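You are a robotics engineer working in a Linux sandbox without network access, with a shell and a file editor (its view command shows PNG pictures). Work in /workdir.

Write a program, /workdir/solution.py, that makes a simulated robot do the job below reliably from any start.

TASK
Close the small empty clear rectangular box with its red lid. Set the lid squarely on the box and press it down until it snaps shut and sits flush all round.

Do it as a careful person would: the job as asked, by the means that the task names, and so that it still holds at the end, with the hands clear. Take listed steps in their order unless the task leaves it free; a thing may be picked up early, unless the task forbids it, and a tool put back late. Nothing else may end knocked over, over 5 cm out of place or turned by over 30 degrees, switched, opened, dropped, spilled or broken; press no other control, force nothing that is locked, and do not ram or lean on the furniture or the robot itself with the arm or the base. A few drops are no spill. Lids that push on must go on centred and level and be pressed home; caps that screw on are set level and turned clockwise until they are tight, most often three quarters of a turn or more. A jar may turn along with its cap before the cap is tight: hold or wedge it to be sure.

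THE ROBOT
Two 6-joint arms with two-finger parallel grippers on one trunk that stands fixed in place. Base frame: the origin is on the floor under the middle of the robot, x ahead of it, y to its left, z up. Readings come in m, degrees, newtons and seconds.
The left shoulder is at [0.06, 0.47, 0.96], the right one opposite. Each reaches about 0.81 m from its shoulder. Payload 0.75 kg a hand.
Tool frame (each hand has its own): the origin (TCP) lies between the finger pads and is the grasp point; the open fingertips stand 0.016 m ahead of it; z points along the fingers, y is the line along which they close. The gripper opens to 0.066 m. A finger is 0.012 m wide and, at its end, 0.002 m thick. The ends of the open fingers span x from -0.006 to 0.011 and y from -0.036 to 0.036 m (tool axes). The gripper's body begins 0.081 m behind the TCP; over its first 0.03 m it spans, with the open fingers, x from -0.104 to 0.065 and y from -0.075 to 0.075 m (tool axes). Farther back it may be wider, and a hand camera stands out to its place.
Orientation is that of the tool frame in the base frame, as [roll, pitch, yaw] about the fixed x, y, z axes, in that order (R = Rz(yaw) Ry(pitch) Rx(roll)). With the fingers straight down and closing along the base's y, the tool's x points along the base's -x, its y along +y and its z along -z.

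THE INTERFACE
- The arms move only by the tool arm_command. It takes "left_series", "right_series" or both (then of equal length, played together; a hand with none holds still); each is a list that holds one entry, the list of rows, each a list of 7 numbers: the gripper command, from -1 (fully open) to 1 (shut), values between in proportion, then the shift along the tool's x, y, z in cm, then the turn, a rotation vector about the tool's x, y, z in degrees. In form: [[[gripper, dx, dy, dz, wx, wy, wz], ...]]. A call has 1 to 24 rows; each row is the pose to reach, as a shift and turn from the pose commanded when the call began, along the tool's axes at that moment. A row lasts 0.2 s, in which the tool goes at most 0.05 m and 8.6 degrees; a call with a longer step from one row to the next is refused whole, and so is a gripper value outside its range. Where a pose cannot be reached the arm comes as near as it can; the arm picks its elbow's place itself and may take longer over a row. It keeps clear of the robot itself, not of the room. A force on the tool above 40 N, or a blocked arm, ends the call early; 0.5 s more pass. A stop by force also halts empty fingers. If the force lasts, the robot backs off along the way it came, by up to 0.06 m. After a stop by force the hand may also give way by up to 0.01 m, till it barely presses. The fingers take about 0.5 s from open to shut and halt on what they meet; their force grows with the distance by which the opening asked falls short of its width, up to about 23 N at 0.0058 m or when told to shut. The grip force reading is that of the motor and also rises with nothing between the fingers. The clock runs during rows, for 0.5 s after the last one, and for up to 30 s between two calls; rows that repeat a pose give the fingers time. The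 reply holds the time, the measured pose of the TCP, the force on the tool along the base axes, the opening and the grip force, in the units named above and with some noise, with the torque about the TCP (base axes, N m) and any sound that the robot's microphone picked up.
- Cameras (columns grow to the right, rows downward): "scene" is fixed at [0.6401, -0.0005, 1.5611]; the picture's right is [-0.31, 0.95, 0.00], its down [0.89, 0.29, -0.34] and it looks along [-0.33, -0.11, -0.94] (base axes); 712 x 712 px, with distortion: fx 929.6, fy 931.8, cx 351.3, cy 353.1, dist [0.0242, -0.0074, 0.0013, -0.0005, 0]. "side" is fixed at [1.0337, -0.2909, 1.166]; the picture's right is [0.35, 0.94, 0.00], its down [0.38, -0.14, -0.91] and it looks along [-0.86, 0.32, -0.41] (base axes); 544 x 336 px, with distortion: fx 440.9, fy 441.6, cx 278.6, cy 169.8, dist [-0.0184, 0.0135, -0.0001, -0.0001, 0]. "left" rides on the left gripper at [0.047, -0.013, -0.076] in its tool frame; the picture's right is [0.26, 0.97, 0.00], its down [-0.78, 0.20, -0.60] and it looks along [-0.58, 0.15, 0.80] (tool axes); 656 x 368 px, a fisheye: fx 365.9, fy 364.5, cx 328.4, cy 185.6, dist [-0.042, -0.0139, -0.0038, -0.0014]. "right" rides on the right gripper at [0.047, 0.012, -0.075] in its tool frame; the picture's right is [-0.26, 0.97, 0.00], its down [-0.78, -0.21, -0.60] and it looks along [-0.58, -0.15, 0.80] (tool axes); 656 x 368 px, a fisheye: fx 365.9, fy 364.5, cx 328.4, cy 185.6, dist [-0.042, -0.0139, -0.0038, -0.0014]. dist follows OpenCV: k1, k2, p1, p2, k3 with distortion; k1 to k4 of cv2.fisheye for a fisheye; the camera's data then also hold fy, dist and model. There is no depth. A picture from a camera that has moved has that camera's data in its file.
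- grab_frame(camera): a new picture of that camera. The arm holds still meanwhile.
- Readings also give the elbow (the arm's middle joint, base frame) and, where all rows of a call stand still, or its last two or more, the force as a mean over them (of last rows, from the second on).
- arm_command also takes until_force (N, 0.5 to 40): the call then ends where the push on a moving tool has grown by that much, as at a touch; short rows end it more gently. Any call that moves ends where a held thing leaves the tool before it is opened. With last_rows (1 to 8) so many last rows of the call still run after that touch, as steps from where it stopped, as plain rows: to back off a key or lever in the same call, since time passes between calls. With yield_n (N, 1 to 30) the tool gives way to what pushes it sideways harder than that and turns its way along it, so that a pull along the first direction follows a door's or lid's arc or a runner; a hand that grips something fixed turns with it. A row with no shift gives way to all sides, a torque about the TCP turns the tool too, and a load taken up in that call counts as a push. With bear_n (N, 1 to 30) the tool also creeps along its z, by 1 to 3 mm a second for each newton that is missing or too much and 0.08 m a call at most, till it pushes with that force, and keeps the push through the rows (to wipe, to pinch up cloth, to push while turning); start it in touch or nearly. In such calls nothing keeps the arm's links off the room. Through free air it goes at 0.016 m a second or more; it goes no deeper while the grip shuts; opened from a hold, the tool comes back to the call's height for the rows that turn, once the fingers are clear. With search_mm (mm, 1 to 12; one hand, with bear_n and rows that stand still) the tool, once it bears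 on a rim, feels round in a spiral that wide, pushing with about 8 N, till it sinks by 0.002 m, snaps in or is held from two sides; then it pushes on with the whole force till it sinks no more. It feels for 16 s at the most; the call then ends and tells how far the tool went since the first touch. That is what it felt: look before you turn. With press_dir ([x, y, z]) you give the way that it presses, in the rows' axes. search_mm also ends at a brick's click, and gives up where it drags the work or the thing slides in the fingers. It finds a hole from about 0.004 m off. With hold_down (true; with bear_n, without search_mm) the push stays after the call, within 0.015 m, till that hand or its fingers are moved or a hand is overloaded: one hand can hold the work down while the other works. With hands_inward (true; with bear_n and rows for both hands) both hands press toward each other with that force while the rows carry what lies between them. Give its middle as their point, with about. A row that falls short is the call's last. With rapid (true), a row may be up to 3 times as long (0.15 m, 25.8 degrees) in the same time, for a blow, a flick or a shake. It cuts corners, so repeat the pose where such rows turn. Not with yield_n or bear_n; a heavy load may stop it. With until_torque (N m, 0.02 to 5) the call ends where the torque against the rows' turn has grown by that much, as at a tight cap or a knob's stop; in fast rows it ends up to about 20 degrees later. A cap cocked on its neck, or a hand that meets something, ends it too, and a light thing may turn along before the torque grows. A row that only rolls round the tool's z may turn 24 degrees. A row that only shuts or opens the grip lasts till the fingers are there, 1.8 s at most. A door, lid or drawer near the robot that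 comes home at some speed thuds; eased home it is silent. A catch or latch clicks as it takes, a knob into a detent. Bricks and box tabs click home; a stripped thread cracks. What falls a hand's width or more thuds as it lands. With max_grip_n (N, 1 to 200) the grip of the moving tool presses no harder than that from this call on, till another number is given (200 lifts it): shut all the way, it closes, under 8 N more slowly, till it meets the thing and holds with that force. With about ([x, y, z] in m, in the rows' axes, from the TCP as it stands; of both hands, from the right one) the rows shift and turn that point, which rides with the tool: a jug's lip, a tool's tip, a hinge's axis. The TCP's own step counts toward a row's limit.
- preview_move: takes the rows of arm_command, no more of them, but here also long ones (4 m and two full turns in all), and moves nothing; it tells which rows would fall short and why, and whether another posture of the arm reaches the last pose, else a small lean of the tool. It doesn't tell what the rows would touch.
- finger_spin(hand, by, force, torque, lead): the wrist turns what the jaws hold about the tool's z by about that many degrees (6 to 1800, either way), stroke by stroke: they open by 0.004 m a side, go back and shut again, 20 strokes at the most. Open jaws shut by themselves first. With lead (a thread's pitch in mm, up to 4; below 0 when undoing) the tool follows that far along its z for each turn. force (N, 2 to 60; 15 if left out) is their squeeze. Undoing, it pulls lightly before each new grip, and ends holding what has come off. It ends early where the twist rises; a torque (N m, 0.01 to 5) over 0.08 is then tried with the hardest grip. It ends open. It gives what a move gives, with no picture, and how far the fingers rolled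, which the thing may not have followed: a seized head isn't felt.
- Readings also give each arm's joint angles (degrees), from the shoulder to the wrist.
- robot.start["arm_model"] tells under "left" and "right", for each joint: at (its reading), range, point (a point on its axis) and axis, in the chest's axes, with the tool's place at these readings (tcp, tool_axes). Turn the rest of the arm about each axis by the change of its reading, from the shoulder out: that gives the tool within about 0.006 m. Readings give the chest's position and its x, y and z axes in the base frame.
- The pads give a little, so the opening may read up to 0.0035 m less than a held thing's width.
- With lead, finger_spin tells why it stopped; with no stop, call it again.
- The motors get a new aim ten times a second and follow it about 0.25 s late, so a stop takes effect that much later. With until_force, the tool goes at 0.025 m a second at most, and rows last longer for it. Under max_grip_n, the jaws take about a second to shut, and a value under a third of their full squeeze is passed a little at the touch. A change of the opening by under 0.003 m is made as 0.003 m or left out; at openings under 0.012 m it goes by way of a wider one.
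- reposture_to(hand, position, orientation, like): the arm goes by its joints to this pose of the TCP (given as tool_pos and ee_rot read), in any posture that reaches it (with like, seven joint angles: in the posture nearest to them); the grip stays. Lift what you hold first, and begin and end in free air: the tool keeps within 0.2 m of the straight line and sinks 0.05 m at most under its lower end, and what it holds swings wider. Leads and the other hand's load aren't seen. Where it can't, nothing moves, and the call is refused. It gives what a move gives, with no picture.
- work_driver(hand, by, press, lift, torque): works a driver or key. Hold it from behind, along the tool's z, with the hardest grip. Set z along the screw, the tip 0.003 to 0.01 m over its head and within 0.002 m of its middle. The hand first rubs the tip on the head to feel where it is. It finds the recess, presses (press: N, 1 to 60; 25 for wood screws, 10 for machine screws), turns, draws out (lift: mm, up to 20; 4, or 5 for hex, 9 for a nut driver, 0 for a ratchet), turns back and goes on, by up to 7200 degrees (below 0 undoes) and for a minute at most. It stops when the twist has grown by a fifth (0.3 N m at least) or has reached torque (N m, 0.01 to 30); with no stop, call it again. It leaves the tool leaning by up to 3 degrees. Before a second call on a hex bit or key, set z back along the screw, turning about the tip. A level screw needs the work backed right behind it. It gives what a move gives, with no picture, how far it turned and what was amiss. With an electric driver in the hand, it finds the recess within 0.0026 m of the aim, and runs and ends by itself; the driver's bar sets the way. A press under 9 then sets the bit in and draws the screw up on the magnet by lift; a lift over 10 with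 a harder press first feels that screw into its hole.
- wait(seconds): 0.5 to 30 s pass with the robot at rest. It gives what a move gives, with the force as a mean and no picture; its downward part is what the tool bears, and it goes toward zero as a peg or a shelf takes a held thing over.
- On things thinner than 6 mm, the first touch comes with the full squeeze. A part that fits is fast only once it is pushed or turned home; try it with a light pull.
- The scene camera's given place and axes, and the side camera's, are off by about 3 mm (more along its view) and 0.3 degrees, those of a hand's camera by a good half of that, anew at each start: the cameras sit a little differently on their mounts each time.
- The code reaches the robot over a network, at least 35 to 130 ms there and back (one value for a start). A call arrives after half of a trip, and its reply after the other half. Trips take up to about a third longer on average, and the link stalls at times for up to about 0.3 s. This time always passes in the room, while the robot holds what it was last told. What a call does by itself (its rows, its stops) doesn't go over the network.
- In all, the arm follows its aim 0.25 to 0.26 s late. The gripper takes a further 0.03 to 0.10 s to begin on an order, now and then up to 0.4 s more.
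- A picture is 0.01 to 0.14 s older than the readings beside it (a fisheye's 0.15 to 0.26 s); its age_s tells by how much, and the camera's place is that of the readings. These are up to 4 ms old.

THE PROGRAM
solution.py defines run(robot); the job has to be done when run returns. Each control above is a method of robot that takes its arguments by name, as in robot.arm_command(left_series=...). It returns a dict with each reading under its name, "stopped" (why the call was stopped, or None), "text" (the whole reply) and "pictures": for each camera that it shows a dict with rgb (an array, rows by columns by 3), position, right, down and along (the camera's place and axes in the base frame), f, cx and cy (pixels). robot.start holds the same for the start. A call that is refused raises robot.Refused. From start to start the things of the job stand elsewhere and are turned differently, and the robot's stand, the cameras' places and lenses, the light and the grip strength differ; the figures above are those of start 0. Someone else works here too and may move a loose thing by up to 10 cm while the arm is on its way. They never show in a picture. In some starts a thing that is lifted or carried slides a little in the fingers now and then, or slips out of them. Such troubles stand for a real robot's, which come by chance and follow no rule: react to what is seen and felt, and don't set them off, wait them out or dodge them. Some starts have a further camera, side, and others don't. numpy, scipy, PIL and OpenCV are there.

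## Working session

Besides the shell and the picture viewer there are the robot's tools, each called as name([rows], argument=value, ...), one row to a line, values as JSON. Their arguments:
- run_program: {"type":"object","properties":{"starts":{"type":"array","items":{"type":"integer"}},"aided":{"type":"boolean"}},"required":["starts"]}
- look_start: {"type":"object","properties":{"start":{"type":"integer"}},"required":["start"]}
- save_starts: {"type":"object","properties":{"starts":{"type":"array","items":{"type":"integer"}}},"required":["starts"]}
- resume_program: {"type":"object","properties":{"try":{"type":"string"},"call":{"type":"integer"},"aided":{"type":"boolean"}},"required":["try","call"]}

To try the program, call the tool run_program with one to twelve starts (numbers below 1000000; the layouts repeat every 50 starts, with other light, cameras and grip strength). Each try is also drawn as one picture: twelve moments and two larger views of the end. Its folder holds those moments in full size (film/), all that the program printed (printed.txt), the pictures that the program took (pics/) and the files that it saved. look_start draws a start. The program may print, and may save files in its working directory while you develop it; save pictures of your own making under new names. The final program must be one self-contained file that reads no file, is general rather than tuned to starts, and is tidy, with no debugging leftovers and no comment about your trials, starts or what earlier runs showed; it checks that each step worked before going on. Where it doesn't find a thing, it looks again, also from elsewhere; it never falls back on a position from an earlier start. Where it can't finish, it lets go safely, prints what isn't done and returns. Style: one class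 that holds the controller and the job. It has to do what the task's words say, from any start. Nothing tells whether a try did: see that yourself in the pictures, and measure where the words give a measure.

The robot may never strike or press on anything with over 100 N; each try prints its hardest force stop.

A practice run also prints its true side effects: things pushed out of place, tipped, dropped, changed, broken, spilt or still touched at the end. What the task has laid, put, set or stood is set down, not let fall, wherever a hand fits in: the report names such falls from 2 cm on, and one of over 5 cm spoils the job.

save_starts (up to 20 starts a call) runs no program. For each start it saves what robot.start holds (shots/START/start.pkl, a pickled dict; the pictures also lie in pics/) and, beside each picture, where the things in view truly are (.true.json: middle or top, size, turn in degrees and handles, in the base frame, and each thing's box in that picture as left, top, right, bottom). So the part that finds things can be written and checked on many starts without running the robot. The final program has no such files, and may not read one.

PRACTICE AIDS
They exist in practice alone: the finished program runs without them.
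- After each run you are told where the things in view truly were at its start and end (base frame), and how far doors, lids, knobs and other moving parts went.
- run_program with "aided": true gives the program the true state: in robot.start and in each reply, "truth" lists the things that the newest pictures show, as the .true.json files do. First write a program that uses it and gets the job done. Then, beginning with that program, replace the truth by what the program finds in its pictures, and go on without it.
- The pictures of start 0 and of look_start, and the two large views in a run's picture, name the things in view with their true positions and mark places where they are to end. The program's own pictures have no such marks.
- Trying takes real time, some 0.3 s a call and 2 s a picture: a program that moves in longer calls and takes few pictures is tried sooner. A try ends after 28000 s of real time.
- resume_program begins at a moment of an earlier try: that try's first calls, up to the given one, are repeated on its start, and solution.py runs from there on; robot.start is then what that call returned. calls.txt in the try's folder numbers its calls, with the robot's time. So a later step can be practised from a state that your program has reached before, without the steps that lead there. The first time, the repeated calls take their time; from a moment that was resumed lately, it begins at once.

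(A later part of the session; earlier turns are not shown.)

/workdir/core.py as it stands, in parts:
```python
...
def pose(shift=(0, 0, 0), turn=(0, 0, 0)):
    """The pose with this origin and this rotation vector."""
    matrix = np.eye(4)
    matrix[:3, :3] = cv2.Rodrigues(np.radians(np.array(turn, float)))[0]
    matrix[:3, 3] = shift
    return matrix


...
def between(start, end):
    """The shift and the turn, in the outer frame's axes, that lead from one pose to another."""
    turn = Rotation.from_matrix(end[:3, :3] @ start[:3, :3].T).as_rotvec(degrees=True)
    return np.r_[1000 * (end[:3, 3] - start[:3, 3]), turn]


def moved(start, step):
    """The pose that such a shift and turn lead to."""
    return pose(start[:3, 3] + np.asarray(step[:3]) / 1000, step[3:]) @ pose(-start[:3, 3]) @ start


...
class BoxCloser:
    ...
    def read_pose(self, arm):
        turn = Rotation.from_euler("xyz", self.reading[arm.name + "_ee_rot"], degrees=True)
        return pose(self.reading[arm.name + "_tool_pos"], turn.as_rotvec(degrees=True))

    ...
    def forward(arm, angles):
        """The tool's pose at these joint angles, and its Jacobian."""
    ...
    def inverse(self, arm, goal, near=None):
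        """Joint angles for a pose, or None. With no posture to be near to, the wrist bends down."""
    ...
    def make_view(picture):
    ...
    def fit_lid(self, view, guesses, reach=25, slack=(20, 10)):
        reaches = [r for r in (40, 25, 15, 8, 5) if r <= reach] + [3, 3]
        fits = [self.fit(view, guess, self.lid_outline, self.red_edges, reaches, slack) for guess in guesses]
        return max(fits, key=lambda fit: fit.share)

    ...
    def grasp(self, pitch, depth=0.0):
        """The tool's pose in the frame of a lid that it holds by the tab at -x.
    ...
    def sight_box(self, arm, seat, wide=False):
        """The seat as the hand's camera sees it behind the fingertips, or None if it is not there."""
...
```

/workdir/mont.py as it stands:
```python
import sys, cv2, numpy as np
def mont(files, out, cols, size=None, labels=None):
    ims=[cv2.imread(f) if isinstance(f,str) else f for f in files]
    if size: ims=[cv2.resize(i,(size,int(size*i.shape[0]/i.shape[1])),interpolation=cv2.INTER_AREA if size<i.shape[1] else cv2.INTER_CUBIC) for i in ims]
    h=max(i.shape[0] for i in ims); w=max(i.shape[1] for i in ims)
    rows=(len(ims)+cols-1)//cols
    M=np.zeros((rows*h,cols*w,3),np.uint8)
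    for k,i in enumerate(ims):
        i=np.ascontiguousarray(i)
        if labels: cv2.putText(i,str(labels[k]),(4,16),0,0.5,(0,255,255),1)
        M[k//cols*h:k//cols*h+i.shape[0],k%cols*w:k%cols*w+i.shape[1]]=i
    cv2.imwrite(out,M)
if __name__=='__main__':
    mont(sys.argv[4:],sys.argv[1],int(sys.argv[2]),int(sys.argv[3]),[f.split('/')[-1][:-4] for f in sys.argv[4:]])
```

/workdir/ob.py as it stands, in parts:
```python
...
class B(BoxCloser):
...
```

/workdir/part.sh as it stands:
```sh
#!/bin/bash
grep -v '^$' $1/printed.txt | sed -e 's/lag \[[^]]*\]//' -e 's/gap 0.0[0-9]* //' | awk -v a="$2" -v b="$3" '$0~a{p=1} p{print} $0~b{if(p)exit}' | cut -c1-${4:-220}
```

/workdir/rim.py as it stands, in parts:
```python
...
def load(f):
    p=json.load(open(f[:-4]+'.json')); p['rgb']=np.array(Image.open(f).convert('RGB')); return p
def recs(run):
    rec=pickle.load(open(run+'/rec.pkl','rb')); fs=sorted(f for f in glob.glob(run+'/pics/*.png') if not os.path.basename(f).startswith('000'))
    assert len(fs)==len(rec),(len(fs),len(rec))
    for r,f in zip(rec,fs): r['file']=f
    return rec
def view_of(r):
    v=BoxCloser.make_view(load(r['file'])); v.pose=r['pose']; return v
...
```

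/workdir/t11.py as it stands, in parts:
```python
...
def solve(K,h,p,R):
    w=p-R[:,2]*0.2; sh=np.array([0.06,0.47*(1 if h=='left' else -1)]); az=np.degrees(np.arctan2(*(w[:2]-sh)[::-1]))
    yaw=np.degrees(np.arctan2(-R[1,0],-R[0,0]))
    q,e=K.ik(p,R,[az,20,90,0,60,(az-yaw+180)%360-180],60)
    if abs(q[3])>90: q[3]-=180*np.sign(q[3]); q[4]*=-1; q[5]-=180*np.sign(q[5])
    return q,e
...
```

```bash
cd /workdir; cut1(){ sed -e 's/ box \[.*t[0-9]* lid/ lid/' -e 's/ box \[.*$//' | cut -c1-190; }; ./part.sh runs/020_start7 '== take' 'cannot reach' 300 | cut1; echo; ./part.sh runs/020_start0 '== hand_over' 'plan inf' 300 | cut1 | grep -v 'lid right share\|lid left share' | tail -62
```

```text
== take call 3 t 6.1 right [ 0.3545 -0.1034  0.7281] rpy [  0.    0.  179.9] 10 0 0.003
    5 r err [ 0.8  1.5 -1.3 -0.   0.  -0.2] q [  41.   50.   36.    7.  102. -138.] F [-23.9, -20.6, -6.2]   lid [0.35, -0.1, 0.738] 180.0 t0
    6 r err [ 1.   0.5 -1.1  0.1 -0.1 -0.3] q [  40.   54.   53.    7.   81. -141.] F [3.1, 2.7, 5.0]   lid [0.35, -0.1, 0.738] 180.0 t0
  [7] lid right share 0.66 [ 0.3512 -0.1087  0.732 ] rpy [   1.3    0.7 -178.8] d [-3.3 -5.4  3.9 -1.3 -0.7  1.3]  lid [0.35, -0.1, 0.738] 180.0 t0
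    8 r err [-1.1  0.9 -0.8  0.1  0.  -0.3] q [  41.   57.   55.    5.   76. -141.] F [3.2, 3.3, 5.1]  
  [9] lid right share 0.56 [ 0.3568 -0.1057  0.7235] rpy [   1.5    4.2 -177.9] d [ 2.3 -2.3 -4.6 -1.4 -4.3  2.1]  lid [0.35, -0.1, 0.738] 180.0 t0
    11 r err [ 0.1 -0.  -2.5 -0.1  0.2  0.2] q [  43.   57.   59.    1.   71. -141.] F [19.7, 17.8, -8.5]  
    12 r err [-0.6  0.6 -0.1  0.   0.2  0.2] q [  43.   56.   59.    1.   71. -141.] F [18.6, 18.1, -8.0]  
  [13] lid right share 0.53 [ 0.3566 -0.1046  0.7281] rpy [   1.6   -0.7 -179.6] d [ 2.  -1.2 -0.  -1.7  0.7  0.5]  lid [0.35, -0.1, 0.738] 180.0 t0
    14 r err [ 1.3  1.3 -1.5  0.3 -0.1  0.1] q [  43.   58.   56.    0.   73. -140.] F [-17.2, -16.8, 4.4]  
    15 r err [-0.9 -0.5  0.2 -0.1  0.1  0. ] q [  44.   58.   57.    0.   73. -140.] F [19.8, 17.7, -7.8]  
    16 r err [ 0.  -0.3  0.5 -0.2 -0.   0. ] q [  44.   56.   60.    0.   72. -139.] F [19.0, 18.5, -8.2]   lid [0.35, -0.1, 0.738] 180.0 t0
    17 r err [-0.1  0.2  1.5 -0.1 -0.1  0.1] q [  44.   56.   60.    0.   71. -139.] F [13.2, 11.5, -7.0]   lid [0.35, -0.1, 0.738] 180.0 t0
  [19] lid right share 0.23 [ 0.352  -0.1047  0.729 ] rpy [   0.1    1.5 -178.6] d [ 0.8 -1.5 -0.6 -0.2 -1.1  1.4]  lid [0.348, -0.101, 0.739] -178.0 t0
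  [19] lid right share 0.48 [ 0.3522 -0.1025  0.7328] rpy [ -3.4  -5.7 179.7] d [ 1.   0.7  3.3  3.3  6.1 -0.5]  lid [0.348, -0.101, 0.739] -178.0 t0
  held: tip front [-82.5   0.2  -0.5] rot [ 3.3 -3.9  0.2] gap 0.0493
    21 r err [-1.9 -0.1 -0.1 -0.3 -0.1 -0.2] q [  41.   60.   53.    6.   76. -144.] F [-9.5, -7.9, 4.6]  
  [22] lid right share 0.34 [ 0.3485 -0.1036  0.7293] rpy [  -3.     0.3 -177.5] d [-3.7 -1.1 -3.5 -0.3 -6.   2.9]  lid [0.348, -0.101, 0.738] -178.0 t0
Trouble: the lid is not where it was
== recover call 22 t 40.8
== let_go call 22 t 40.8 right
    24 r err [ 1.  -0.5 -0.2  0.1  0.1 -0.1] q [  40.   63.   44.    6.   83. -145.] F [-23.0, -17.6, 3.7]   lid [0.348, -0.101, 0.738] -178.0 t0
== survey call 24 t 45.4
Trouble: the right arm cannot reach along that way

== hand_over call 19 t 34.1 right [ 0.5236 -0.0461  0.8349] rpy [  0. -10. 100.] left 26
== carry call 19 t 34.1 right [ 0.5236 -0.0461  0.8349] rpy [  0. -10. 100.]
    20 r err [ 0.8  0.1  2.6  0.1 -0.1  0.1] q [ 20.  30.  98.  32.  26. -51.] F [16.7, 6.1, -7.7]   lid [0.602, -0.177, 0.853] -134.0 t10
  held: tip front [-81.3   0.5  -6. ] rot [ -0.2 -22.1  -1. ] gap 0.0489
    22 r err [ 0.4 -1.6 -1.5 -0.  -0.1  0. ] q [ 21.  37.  85.  37.  44. -76.] F [-15.4, -5.4, 2.8]   lid [0.567, -0.114, 0.847] -107.0 t9
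  held: tip front [-81.6   0.2  -5.9] rot [ -0.1 -22.   -0.9] gap 0.0489
    24 r err [ 0.6 -1.3 -2.4 -0.4  0.1 -0.4] q [ 25.  52.  56.  33.  67. -86.] F [-14.4, -6.8, 2.1]   lid [0.531, -0.048, 0.844] -80.0 t9
  held: tip front [-81.4   0.2  -5.7] rot [ -0.3 -22.2  -1.1] gap 0.0489
  [26] lid scene share 0.86 [ 0.5274 -0.042   0.8349] rpy [-0.8 -9.1 99.8] d [ 2.8  5.5  3.5 -0.2 -1.2 -0.2]  lid [0.531, -0.047, 0.844] -80.0 t9
    27 r err [ 0.4 -0.9 -2.5 -0.5  0.   0.1] q [ 24.  52.  57.  34.  68. -88.] F [20.9, 10.0, -6.4]  
    28 r err [-0.9 -0.9 -1.6 -0.2 -0.1 -0.2] q [ 24.  51.  58.  35.  67. -88.] F [25.5, 12.4, -6.2]  
== take call 28 t 48.2 left [ 0.5231 -0.0469  0.8329] rpy [  0.1   9.8 -80.2] 26 0.001 0.0015
    29 l err [ 1.6 -1.4 -2.9 -0.1 -0.1  0.3] q [ 39.  48.  40.  11.  79. -42.] F [-26.4, 21.2, -7.0]   lid [0.527, -0.053, 0.843] -80.0 t9
    30 l err [-0.8 -0.9 -5.7 -0.   0.5 -0. ] q [ 39.  48.  41.  11.  79. -42.] F [20.2, -17.9, -0.7]   lid [0.528, -0.053, 0.843] -80.0 t9
    32 l err [ 0.5  0.9 -2.9  0.2  0.4  0.2] q [ 40.  54.  38.  12.  75. -43.] F [-25.3, 22.1, -1.8]  
    35 l err [ 0.9 -1.3  2.8 -0.3 -0.2 -0.2] q [ 40.  55.  40.  12.  72. -44.] F [7.7, -7.4, 5.5]  
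    36 l err [-2.8 -0.7 -6.3  0.2  0.5 -0.2] q [ 40.  55.  41.  12.  72. -44.] F [21.7, -16.6, -0.6]  
    37 l err [-0.4  1.1 -1.7  0.3  0.2  0.1] q [ 40.  55.  41.  12.  72. -44.] F [5.4, -4.6, -5.0]  
    38 l err [ 1.5  0.1 -0.2 -0.2 -0.2  0.1] q [ 40.  55.  41.  12.  72. -44.] F [11.5, -10.0, -2.8]  
    40 l err [-1.3 -2.1  3.  -0.3  0.  -0. ] q [ 40.  56.  39.  12.  73. -43.] F [-27.0, 23.6, -1.3]  
    41 l err [ 0.2 -1.2 -0.  -0.3 -0.2  0. ] q [ 40.  56.  39.  12.  72. -43.] F [-13.6, 10.0, 1.6]  
    42 l err [-0.1  0.9 -1.3  0.1  0.2  0. ] q [ 40.  56.  39.  12.  72. -43.] F [-7.7, 6.1, 0.5]  
    43 l err [-0.2  0.1  0.6  0.1  0.1 -0. ] q [ 41.  58.  35.  12.  74. -42.] F [-26.7, 23.2, -1.5]   lid [0.529, -0.053, 0.848] -80.0 t9
    44 l err [ 0.9 -1.   0.6  0.1  0.1  0.1] q [ 41.  59.  33.  12.  75. -42.] F [-19.4, 17.5, 0.6]   lid [0.529, -0.053, 0.848] -80.0 t9
  held: tip front [-79.1  -0.4  -7.7] rot [  0.  -24.8   0.1] gap 0.0489
== let_go call 46 t 74.3 right
    48 r err [ 1.7  2.   1.3  0.2 -0.1 -0.2] q [ 22.  49.  59.  34.  69. -89.] F [23.4, 10.5, -6.3]   lid [0.529, -0.055, 0.846] -80.0 t8
    49 r err [ 0.5  0.1 -0.5  0.2  0.   0.2] q [ 22.  44.  52.  33.  79. -82.] F [0.4, 0.0, -8.7]   lid [0.529, -0.055, 0.846] -80.0 t8
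    50 r err [-0.5 -1.2  6.5  0.9 -1.5  0. ] q [  3. -17. 115.   1.  81.   3.] F [13.3, 0.8, 3.8]   lid [0.529, -0.055, 0.846] -80.0 t8
== deliver call 50 t 85.1 left
  held: tip front [-78.8  -0.4  -8.3] rot [ -0.1 -25.1   0.1] gap 0.0489
== put call 51 t 85.1 left [ 0.5151 -0.0321  0.7649] rpy [  0.    0.  -63.2]
== carry call 51 t 85.1 left [ 0.5107 -0.0234  0.8356] rpy [ -0.  -10.  -63.2]
   !! 52 stopped in row 3 (left hand): the force on the tool passed its limit at 40 N (the readings are from after the stop); the commanded pose is now the measured one
    52 l err [ 1.5 -2.1 20.9 17.3  2.5 -0.1] q [ 40.  57.  38.  13.  70. -44.] F [-26.4, 22.5, 0.3]   lid [0.53, -0.054, 0.845] -80.0 t7
Trouble: the left arm was stopped: stopped in row 3 (left hand): the force on the tool passed its limit at 40 N (the readings are from after the stop); the commanded pose is now the measured
== recover call 52 t 86.4
== take_aside call 52 t 86.4 left
== carry call 52 t 86.4 left [ 0.5968 -0.1739  0.8349] rpy [  0. -10.   0.]
    53 l err [-1.1  0.9 -7.7  0.7  0.2 -0. ] q [ 37.  50.  64.  35.  45. -65.] F [23.9, -16.3, -0.5]   lid [0.528, -0.05, 0.842] -80.0 t10
  held: tip front [-79.    0.2  -8.4] rot [ -0.2 -25.   -0. ] gap 0.0489
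    55 l err [-1.1  0.9 -4.9  0.7  0.2 -0.3] q [ 52.  57.  50. -10.  39.  16.] F [-9.2, 12.3, 4.3]   lid [0.567, -0.108, 0.843] -40.0 t10
  held: tip front [-78.6  -0.7  -7.7] rot [  0.1 -24.9   0.1] gap 0.0489
== set_down call 56 t 93.1 left
== let_go call 56 t 93.1 left
    58 l err [-0.3  0.7 -7.4  0.6  0.1 -0.3] q [ 52.  51.  59. -12.  36.  18.] F [19.3, -25.7, -5.6]   lid [0.592, -0.11, 0.77] -36.0 t23
    59 l err [-0.4  0.7 -8.2  1.2  0.2 -0.3] q [ 52.  46.  51. -10.  50.  14.] F [-2.1, 2.3, -9.9]   lid [0.592, -0.11, 0.77] -36.0 t23
    60 l err [-1.2  2.   2.1 -0.2 -0.9  0.1] q [  3. -17. 115.   0.  81.   3.] F [14.5, -1.4, 2.9]  
== survey call 60 t 104.8
  [61] lid scene share 0.99 [ 0.5852 -0.1046  0.7545] rpy [ -0.2 -21.6 144.5] d [ 1.2 -0.6  5.1 11.8 18.  -5.4] 
  box None
== pick call 61 t 104.8
  plan inf 0.0 s
```

View /workdir/runs/020_start0/film.png

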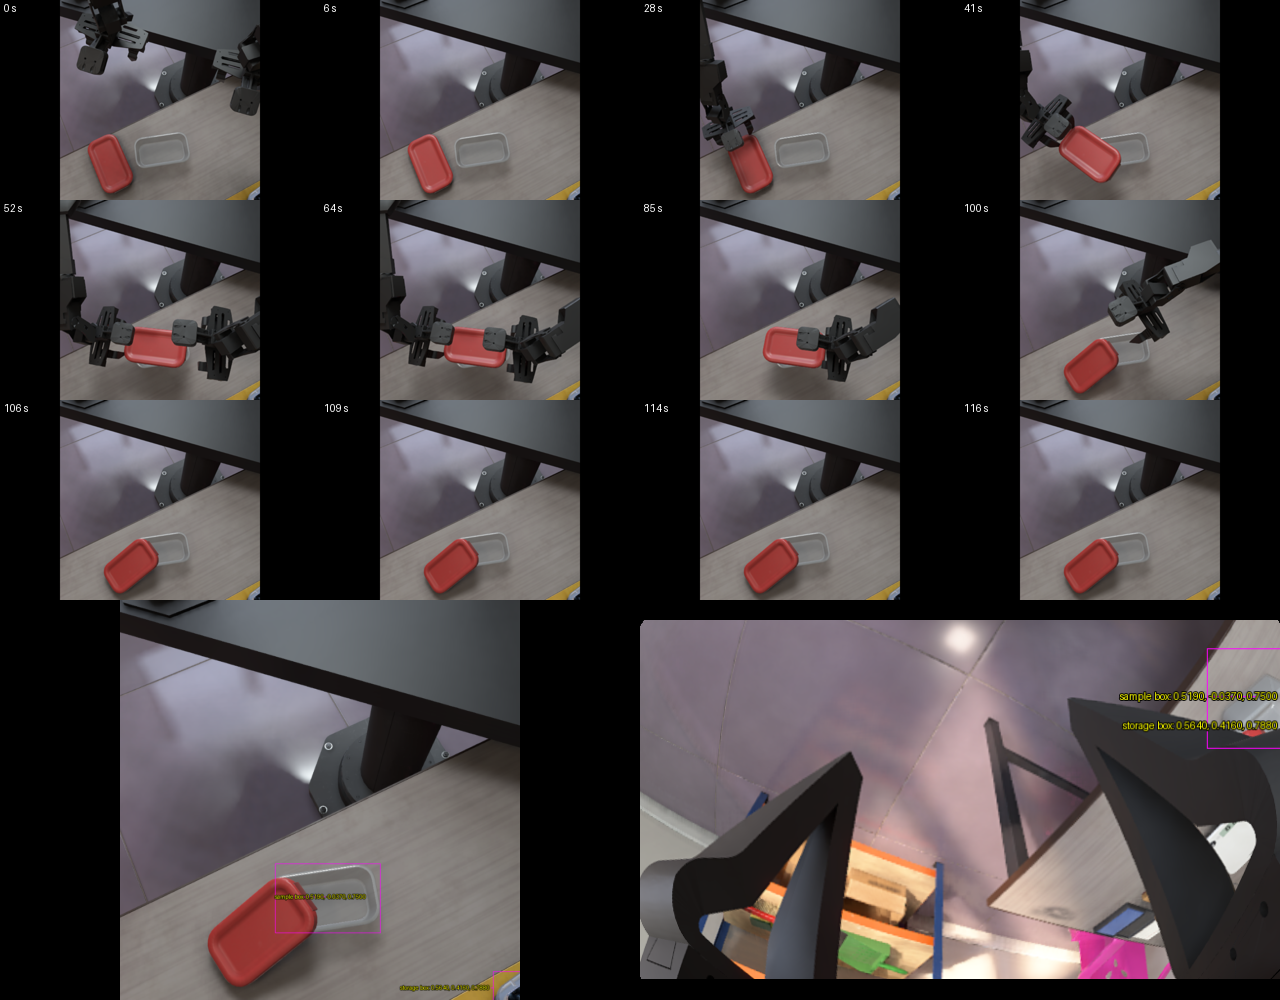

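```bash
cd /workdir; cut1(){ sed -e 's/ box \[\(.*\)t[0-9]* lid/ B[\1 lid/' | cut -c1-200; }; ./part.sh runs/020_start3 '== put call 52' '== recover' 300 | cut1; ./part.sh runs/020_start3 '== take call 94' '== recover' 300 | cut1 | grep -E 'held|share'; python mont.py v/a.png 3 600 $(ls runs/020_start7/pics/*right.png | tail -5) $(ls runs/020_start14/pics/*right.png | sed -n 4p)
```

```text
== put call 52 t 84.2 left [0.3964 0.0365 0.7668] rpy [  0.    0.  -22.5]
== carry call 52 t 84.2 left [0.3907 0.0388 0.8376] rpy [ -0.  -10.  -22.5]
    53 l err [-0.8 -0.8 -2.2  0.5  0.1 -0. ] q [ 38.  37.  88.  52.  38. -79.] F [5.3, -4.9, 2.5]   B[0.397, 0.04, 0.75] -22.0  lid [0.431, -0.041, 0.851] -84.0 t14
  [54] lid left share 0.73 [ 0.4506 -0.0544  0.834 ] rpy [ -0.1  -9.4 -79.9] d [-0.1  0.7  0.2  0.1  0.1 -0.1]  B[0.397, 0.04, 0.75] -22.0  lid [0.431, -0.041, 0.851] -84.0 t14
  held: tip front [-79.1   0.1 -10.7] rot [ -0.1 -22.2  -0.1] gap 0.0489
    55 l err [ 0.9 -0.9  3.  -0.3 -0.1 -0.1] q [ 51.  22. 116.  79.   6. -78.] F [11.1, -9.4, -2.3]   B[0.397, 0.04, 0.75] -22.0  lid [0.39, -0.008, 0.868] -57.0 t18
  [56] lid left share 0.71 [ 0.422  -0.0101  0.8407] rpy [ -0.1 -10.5 -51.3] d [ 0.2 -1.4 -0.  -0.2 -0.1 -0.1]  B[0.397, 0.04, 0.75] -22.0  lid [0.39, -0.008, 0.868] -57.0 t18
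  held: tip front [-80.3   0.8 -10.1] rot [ -0.1 -21.9   0. ] gap 0.0489
Trouble: the left arm cannot reach along that way
== recover call 56 t 90.4
  [97] lid left share 0.87 [0.3595 0.0315 0.85  ] rpy [ -8.9   1.8 -61.4] d [-11.3   0.1  13.7 -11.1   3.7  -0.3]  B[0.358, 0.051, 0.75] 15.0  lid [0.372, 0.04, 0.853] -62.0 t5
  [100] lid left share 0.94 [0.3794 0.0267 0.8422] rpy [  1.1   8.5 -58.6] d [ 8.7 -4.8  5.9 -0.3 -1.7  1.4]  B[0.358, 0.051, 0.75] 15.0  lid [0.372, 0.041, 0.853] -62.0 t5
  [103] lid left share 0.78 [0.3722 0.0311 0.8358] rpy [  0.   10.  -59.6] d [ 1.5 -0.4 -0.5  0.4 -0.   0.6]  B[0.358, 0.051, 0.75] 15.0  lid [0.372, 0.041, 0.853] -61.0 t5
  [110] lid left share 0.02 [0.3734 0.0313 0.8373] rpy [ -0.4   9.4 -59.7] d [-0.4 -0.2 -0.4 -0.2  0.1  0.2]  B[0.358, 0.051, 0.75] 15.0  lid [0.379, 0.035, 0.851] -62.0 t5
  [110] lid left share 0.07 [0.375  0.0247 0.8398] rpy [ -4.2   7.2 -62.8] d [ 1.2 -6.8  2.1 -3.9  2.4 -2.4]  B[0.358, 0.051, 0.75] 15.0  lid [0.379, 0.035, 0.851] -62.0 t5
  held: tip front [-83.   0.  -7.] rot [  0. -10.   0.] gap 0.0
  [114] lid left share 0.87 [0.3711 0.0302 0.8338] rpy [ -0.7   9.6 -60.1] d [ 0.4 -1.3 -2.5 -0.3  0.4  0.3]  B[0.358, 0.051, 0.75] 15.0  lid [0.372, 0.039, 0.851] -61.0 t5
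  [120] lid left share 0.02 [0.3742 0.0308 0.8365] rpy [ -0.   10.4 -60.8] d [ 0.8  0.3  0.9  0.6 -0.1 -0.6]  B[0.358, 0.051, 0.75] 15.0  lid [0.38, 0.033, 0.849] -62.0 t4
  [120] lid left share 0.03 [0.375  0.0316 0.8319] rpy [  0.6  14.8 -61.6] d [ 1.6  1.  -3.7  4.8  1.6 -1.4]  B[0.358, 0.051, 0.75] 15.0  lid [0.38, 0.033, 0.849] -62.0 t4
  held: tip front [-83.   0.  -7.] rot [  0. -10.   0.] gap 0.0
  [123] lid left share 0.81 [0.3703 0.0311 0.8355] rpy [ -0.2   9.4 -60.3] d [-0.4 -0.4 -0.8 -0.2 -0.1 -0.1]  B[0.358, 0.051, 0.75] 15.0  lid [0.372, 0.039, 0.849] -61.0 t5
  [128] lid left share 0.02 [0.3758 0.0297 0.8358] rpy [  0.1  10.  -60.5] d [ 0.7  0.2  0.7  0.6 -0.  -0.6]  B[0.358, 0.051, 0.75] 15.0  lid [0.38, 0.032, 0.847] -62.0 t4
  [128] lid left share 0.03 [0.3771 0.0306 0.8316] rpy [  1.1  13.5 -60.7] d [ 2.   1.1 -3.5  4.1  0.9 -1. ]  B[0.358, 0.051, 0.75] 15.0  lid [0.38, 0.032, 0.847] -62.0 t4
  held: tip front [-83.   0.  -7.] rot [  0. -10.   0.] gap 0.0
```

View /workdir/v/a.png

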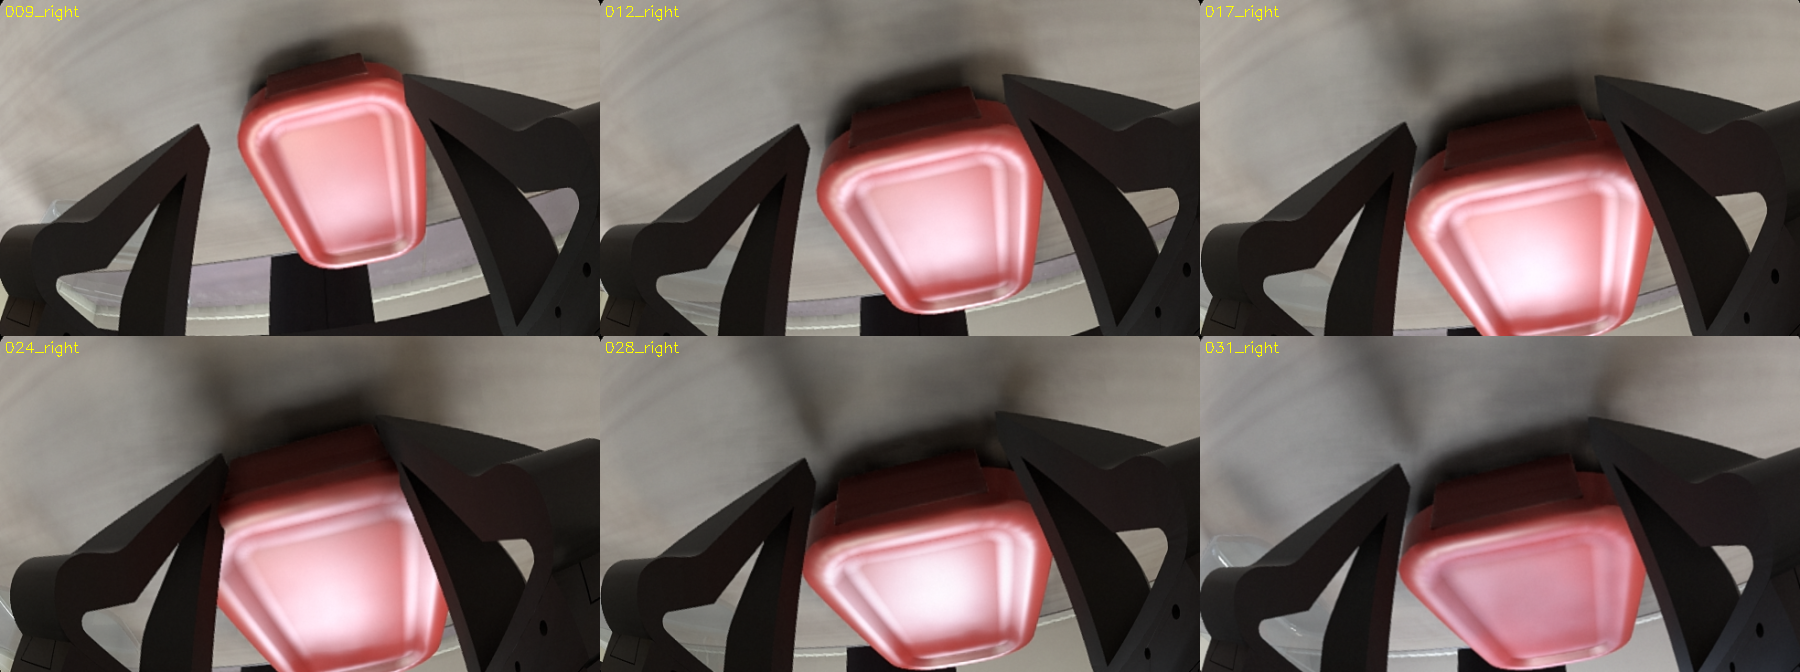

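```bash
cd /workdir; cat > t26.py <<'E'
from rim import *
import ob
def true_pose(r,name,z,near):
    t={t['name']:t for t in r['truth'] or []}
    if name not in t: return None
    t=t[name]
    if t['tilt']>0 or (name=='lid' and abs(t['centre'][2]-0.738)>0.001): return None
    c=[pose((*t['centre'][:2],z),(0,0,t['yaw']+k)) for k in (0,180)]
    return min(c,key=lambda T:norm(between(T,near)[3:]))
for run in sorted(glob.glob('runs/016*')+glob.glob('runs/020*')+glob.glob('runs/02[1-9]*')):
    try: rec=recs(run)
    except Exception as e: continue
    d=pickle.load(open(f"shots/{int(run.split('start')[1])%50}/start.pkl",'rb'))
    class R: start=d
    b=BoxCloser(R); obs=[]
    for r in rec:
        if r['cam'] not in('left','right'): continue
        arm=[a for a in b.arms if a.name==r['cam']][0]; nominal=inv(b.read_pose(arm))@b.make_view(d['pictures'][arm.name]).pose
        raw=b.make_view(load(r['file'])); read=raw.pose@inv(nominal); v=view_of(r)
        if 'sight_lid' in r['stage'] and 'take' in r['stage']:
            ls=[r['lid'],r['lid']@b.ABOUT_FACE]; l=min(ls,key=lambda l:norm(between(l@b.grasp(20),read)[3:]))
            T=true_pose(r,'lid',0.73,l)
            if T is None: continue
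            f=b.fit_lid(v,[l])
            if f.share<0.8: continue
            kind='lid'
        elif 'seat' in r and not r['wide']:
            T=true_pose(r,'sample box',0.772,r['seat'])
            if T is None: continue
            bb=ob.B(r); s=bb.sight_box(bb.arm,r['seat'],True)
            if s is None: continue
            f=SimpleNamespace(pose=s); kind='box'
        else: continue
        true=T@inv(f.pose)@v.pose@inv(nominal); q=b.inverse(arm,read)
        if q is None: continue
        obs.append((kind,arm,q,read,true))
    print(run)
    last={}
    for kind,arm,q,read,true in obs:
        if kind=='lid': last[arm.name]=(q,read,true); continue
        if arm.name not in last: print('  ',arm.name,np.round(q),'raw',np.round(between(read,true),1)); continue
        q0,r0,t0=last[arm.name]; J=b.forward(arm,q0)[1]; e=between(r0,t0)
        W=np.diag([1/4,1/4,1/4,1/0.7,1/0.7,1/0.7])**2; P=np.diag(np.array([1,1,1.5,2.5,2.5,2.5])**-2.)
        dq=np.linalg.solve(J.T@W@J+P,J.T@W@e); rest=between(b.forward(arm,q0+dq)[0],t0)
        pj=moved(b.forward(arm,q+dq)[0],rest)
        print('  ',arm.name,np.round(q0),np.round(q),'e0',np.round(e,1),'\n      raw',np.round(between(read,true),1),'tool',np.round(between(read@inv(r0)@t0,true),1),'joint',np.round(between(pj,true),1),'world',np.round(between(moved(read,e),true),1))
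E
python t26.py
```

```text
runs/016_start12
   right [ 34.  33. 109.  21.  14. -30.] [ 47.  41.  81.  29.  46. -71.] e0 [-1.9 -0.3  0.9 -0.5 -0.2  0.2] 
      raw [-2.1 -2.  -0.2  0.5 -1.8 -1.8] tool [-1.3 -0.2 -1.1  0.6 -1.3 -2. ] joint [-0.8 -1.  -0.6  1.1 -1.5 -1.8] world [-0.2 -1.7 -1.1  1.  -1.6 -2. ]
runs/016_start2
   right [  30.   27.  133.  145.   10. -158.] [ 59.  39.  88. -28.  22.  42.] e0 [ 6.7  9.4  1.4  2.2 -0.3  0. ] 
      raw [ 4.2 -2.9 -4.2 -2.   1.4 -1.5] tool [ -3.  -11.6  -7.   -4.2   1.8  -1.7] joint [ 2.5 -2.6 -0.9 -1.3  0.5 -0.6] world [ -2.4 -12.4  -5.6  -4.2   1.7  -1.6]
   right [  30.   27.  133.  145.   10. -158.] [ 58.  41.  83. -18.  27.  32.] e0 [ 6.7  9.4  1.4  2.2 -0.3  0. ] 
      raw [ 3.5 -4.2 -4.3 -1.9  1.  -1.1] tool [ -3.9 -12.9  -6.4  -4.    1.5  -1.1] joint [ 2.9 -4.  -0.9 -1.1 -0.1 -0.4] world [ -3.1 -13.6  -5.7  -4.1   1.3  -1.2]
   right [  30.   27.  133.  145.   10. -158.] [ 58.  40.  84. -17.  27.  31.] e0 [ 6.7  9.4  1.4  2.2 -0.3  0. ] 
      raw [ 2.7 -3.8 -3.6 -1.9  1.  -1.2] tool [ -4.6 -12.6  -5.6  -4.    1.5  -1.2] joint [ 2.1 -3.6 -0.2 -1.1 -0.1 -0.4] world [ -3.9 -13.2  -5.1  -4.1   1.3  -1.2]
   right [  30.   27.  133.  145.   10. -158.] [ 57.  40.  83. -13.  29.  27.] e0 [ 6.7  9.4  1.4  2.2 -0.3  0. ] 
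      raw [ 4.8 -3.6 -4.8 -2.   3.2  0.3] tool [ -2.5 -12.5  -6.5  -4.1   3.6   0.4] joint [ 4.6 -3.4 -1.4 -1.1  2.   1. ] world [ -1.9 -13.   -6.3  -4.1   3.5   0.3]
   right [  30.   27.  133.  145.   10. -158.] [ 58.  40.  84. -18.  27.  32.] e0 [ 6.7  9.4  1.4  2.2 -0.3  0. ] 
      raw [ 5.2 -3.6 -4.7 -2.1  3.4  0.3] tool [ -2.2 -12.3  -6.7  -4.3   3.8   0.3] joint [ 4.6 -3.4 -1.3 -1.3  2.3  1. ] world [ -1.4 -13.   -6.2  -4.3   3.7   0.3]
   right [  30.   27.  133.  145.   10. -158.] [ 57.  40.  83. -15.  28.  28.] e0 [ 6.7  9.4  1.4  2.2 -0.3  0. ] 
      raw [ 1.4 -4.5 -4.1 -1.8 -0.1 -1.9] tool [ -5.9 -13.4  -5.9  -3.9   0.4  -1.9] joint [ 1.1 -4.4 -0.6 -1.  -1.3 -1.2] world [ -5.2 -14.   -5.5  -4.    0.2  -2. ]
   right [  30.   27.  133.  145.   10. -158.] [ 56.  40.  85. -14.  25.  27.] e0 [ 6.7  9.4  1.4  2.2 -0.3  0. ] 
      raw [ 4.9 -2.6 -5.3 -2.9  3.4 -0.2] tool [ -2.4 -11.5  -7.5  -5.    3.8  -0.2] joint [ 4.5 -2.6 -1.7 -2.   2.2  0.4] world [ -1.8 -12.1  -6.7  -5.    3.7  -0.2]
   right [  30.   27.  133.  145.   10. -158.] [ 56.  40.  84. -10.  27.  22.] e0 [ 6.7  9.4  1.4  2.2 -0.3  0. ] 
      raw [ 2.4 -3.8 -4.4 -2.1  1.1 -1.1] tool [ -4.7 -12.8  -6.3  -4.2   1.5  -1. ] joint [ 2.5 -3.9 -0.8 -1.3 -0.2 -0.5] world [ -4.2 -13.2  -5.8  -4.3   1.4  -1.1]
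   right [  30.   27.  133.  145.   10. -158.] [ 56.  40.  85. -15.  26.  27.] e0 [ 6.7  9.4  1.4  2.2 -0.3  0. ] 
      raw [ 2.8 -3.7 -4.4 -2.1  1.1 -1.2] tool [ -4.4 -12.6  -6.5  -4.2   1.5  -1.2] joint [ 2.3 -3.6 -0.9 -1.3 -0.1 -0.5] world [ -3.9 -13.1  -5.9  -4.3   1.4  -1.2]
runs/016_start5
   right [ 30.  28. 117.  27.  16. -34.] [ 68.  50.  62. -21.  73. 111.] e0 [-4.6 10.2 -0.6 -3.  -2.8  5.4] 
      raw [ 3.5  8.7  1.5  0.4 -2.5  2.9] tool [-5.2  1.8  2.8  3.8 -4.8 -2.6] joint [ 6.6 -3.3 -0.9  2.2  0.8 -1.7] world [ 8.1 -1.5  2.1  3.5  0.4 -2.5]
   right [ 30.  28. 117.  27.  16. -34.] [ 67.  51.  59. -21.  75. 109.] e0 [-4.6 10.2 -0.6 -3.  -2.8  5.4] 
      raw [ 2.6  8.6  1.4 -0.3 -3.9  2.9] tool [-6.   1.6  2.8  3.1 -6.3 -2.4] joint [ 5.7 -3.3 -1.1  1.6 -0.6 -1.6] world [ 7.3 -1.6  2.   2.8 -1.  -2.4]
   left [ 65.  34.  97. -38.  29.  65.] raw [-5.6 -4.1  3.7 -2.2  0.7 -2.2]
runs/016_start7
runs/020_start0
runs/020_start14
   left [ 66.  23. 112. -38.  34.  85.] raw [-0.  -6.  -1.6  1.1 -2.6 -2.7]
runs/020_start2
   right [ 32.  28. 123.  24.  10. -37.] [ 58.  39.  82. -15.  31.  30.] e0 [-2.2  0.7 -3.5 -0.9  2.5 -0.4] 
      raw [ 2.7 -2.8 -4.9 -1.6 -0.1 -2.3] tool [ 4.4 -4.2 -1.3 -1.  -2.7 -2.1] joint [-0.5  1.5 -0.   0.7 -1.3 -1. ] world [ 4.9 -3.5 -1.4 -0.7 -2.6 -1.9]
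runs/020_start3
   right [ 19.  48.  77.  17.  53. -90.] [ 72.  39.  82. -27.  47.  75.] e0 [-1.5  3.2 -2.7 -3.6  0.4  2.5] 
      raw [ 2.   5.4  2.8 -1.9 -4.   1. ] tool [-1.5  3.4  4.8 -1.4 -7.4 -1.8] joint [ 0.3 -0.8 -0.2  0.2 -1.5 -0.6] world [ 3.5  2.3  5.6  1.8 -4.4 -1.4]
   right [ 19.  48.  77.  17.  53. -90.] [ 69.  41.  77. -16.  50.  64.] e0 [-1.5  3.2 -2.7 -3.6  0.4  2.5] 
      raw [ 1.7  4.9  1.  -3.3 -4.8 -0.5] tool [-1.5  2.8  3.4 -3.1 -8.2 -3.3] joint [-0.1  0.2 -0.7 -0.9 -2.5 -2.1] world [ 3.2  1.7  3.8  0.3 -5.3 -2.9]
   right [ 19.  48.  77.  17.  53. -90.] [ 68.  43.  72. -13.  52.  59.] e0 [-1.5  3.2 -2.7 -3.6  0.4  2.5] 
      raw [ 2.2  2.3  1.  -2.5 -4.1  1.2] tool [-0.9  0.2  3.5 -2.3 -7.5 -1.7] joint [ 0.6 -1.9 -0.3 -0.  -1.8 -0.3] world [ 3.7 -0.9  3.7  1.1 -4.5 -1.2]
runs/020_start7
runs/020_start9
   right [ 32.  34. 109.  15.  23. -27.] [ 59.  44.  73.  11.  39. -20.] e0 [-1.1  8.6 -0.4 -0.1 -2.6 -1.1] 
      raw [-4.9 13.7 -0.6 -0.4 -0.9 -1.8] tool [-0.2  6.4 -1.1 -1.6  1.3 -0.4] joint [ 1.3  3.1 -0.7 -1.4  0.9 -0.5] world [-3.8  5.1 -0.2 -0.3  1.7 -0.7]
```

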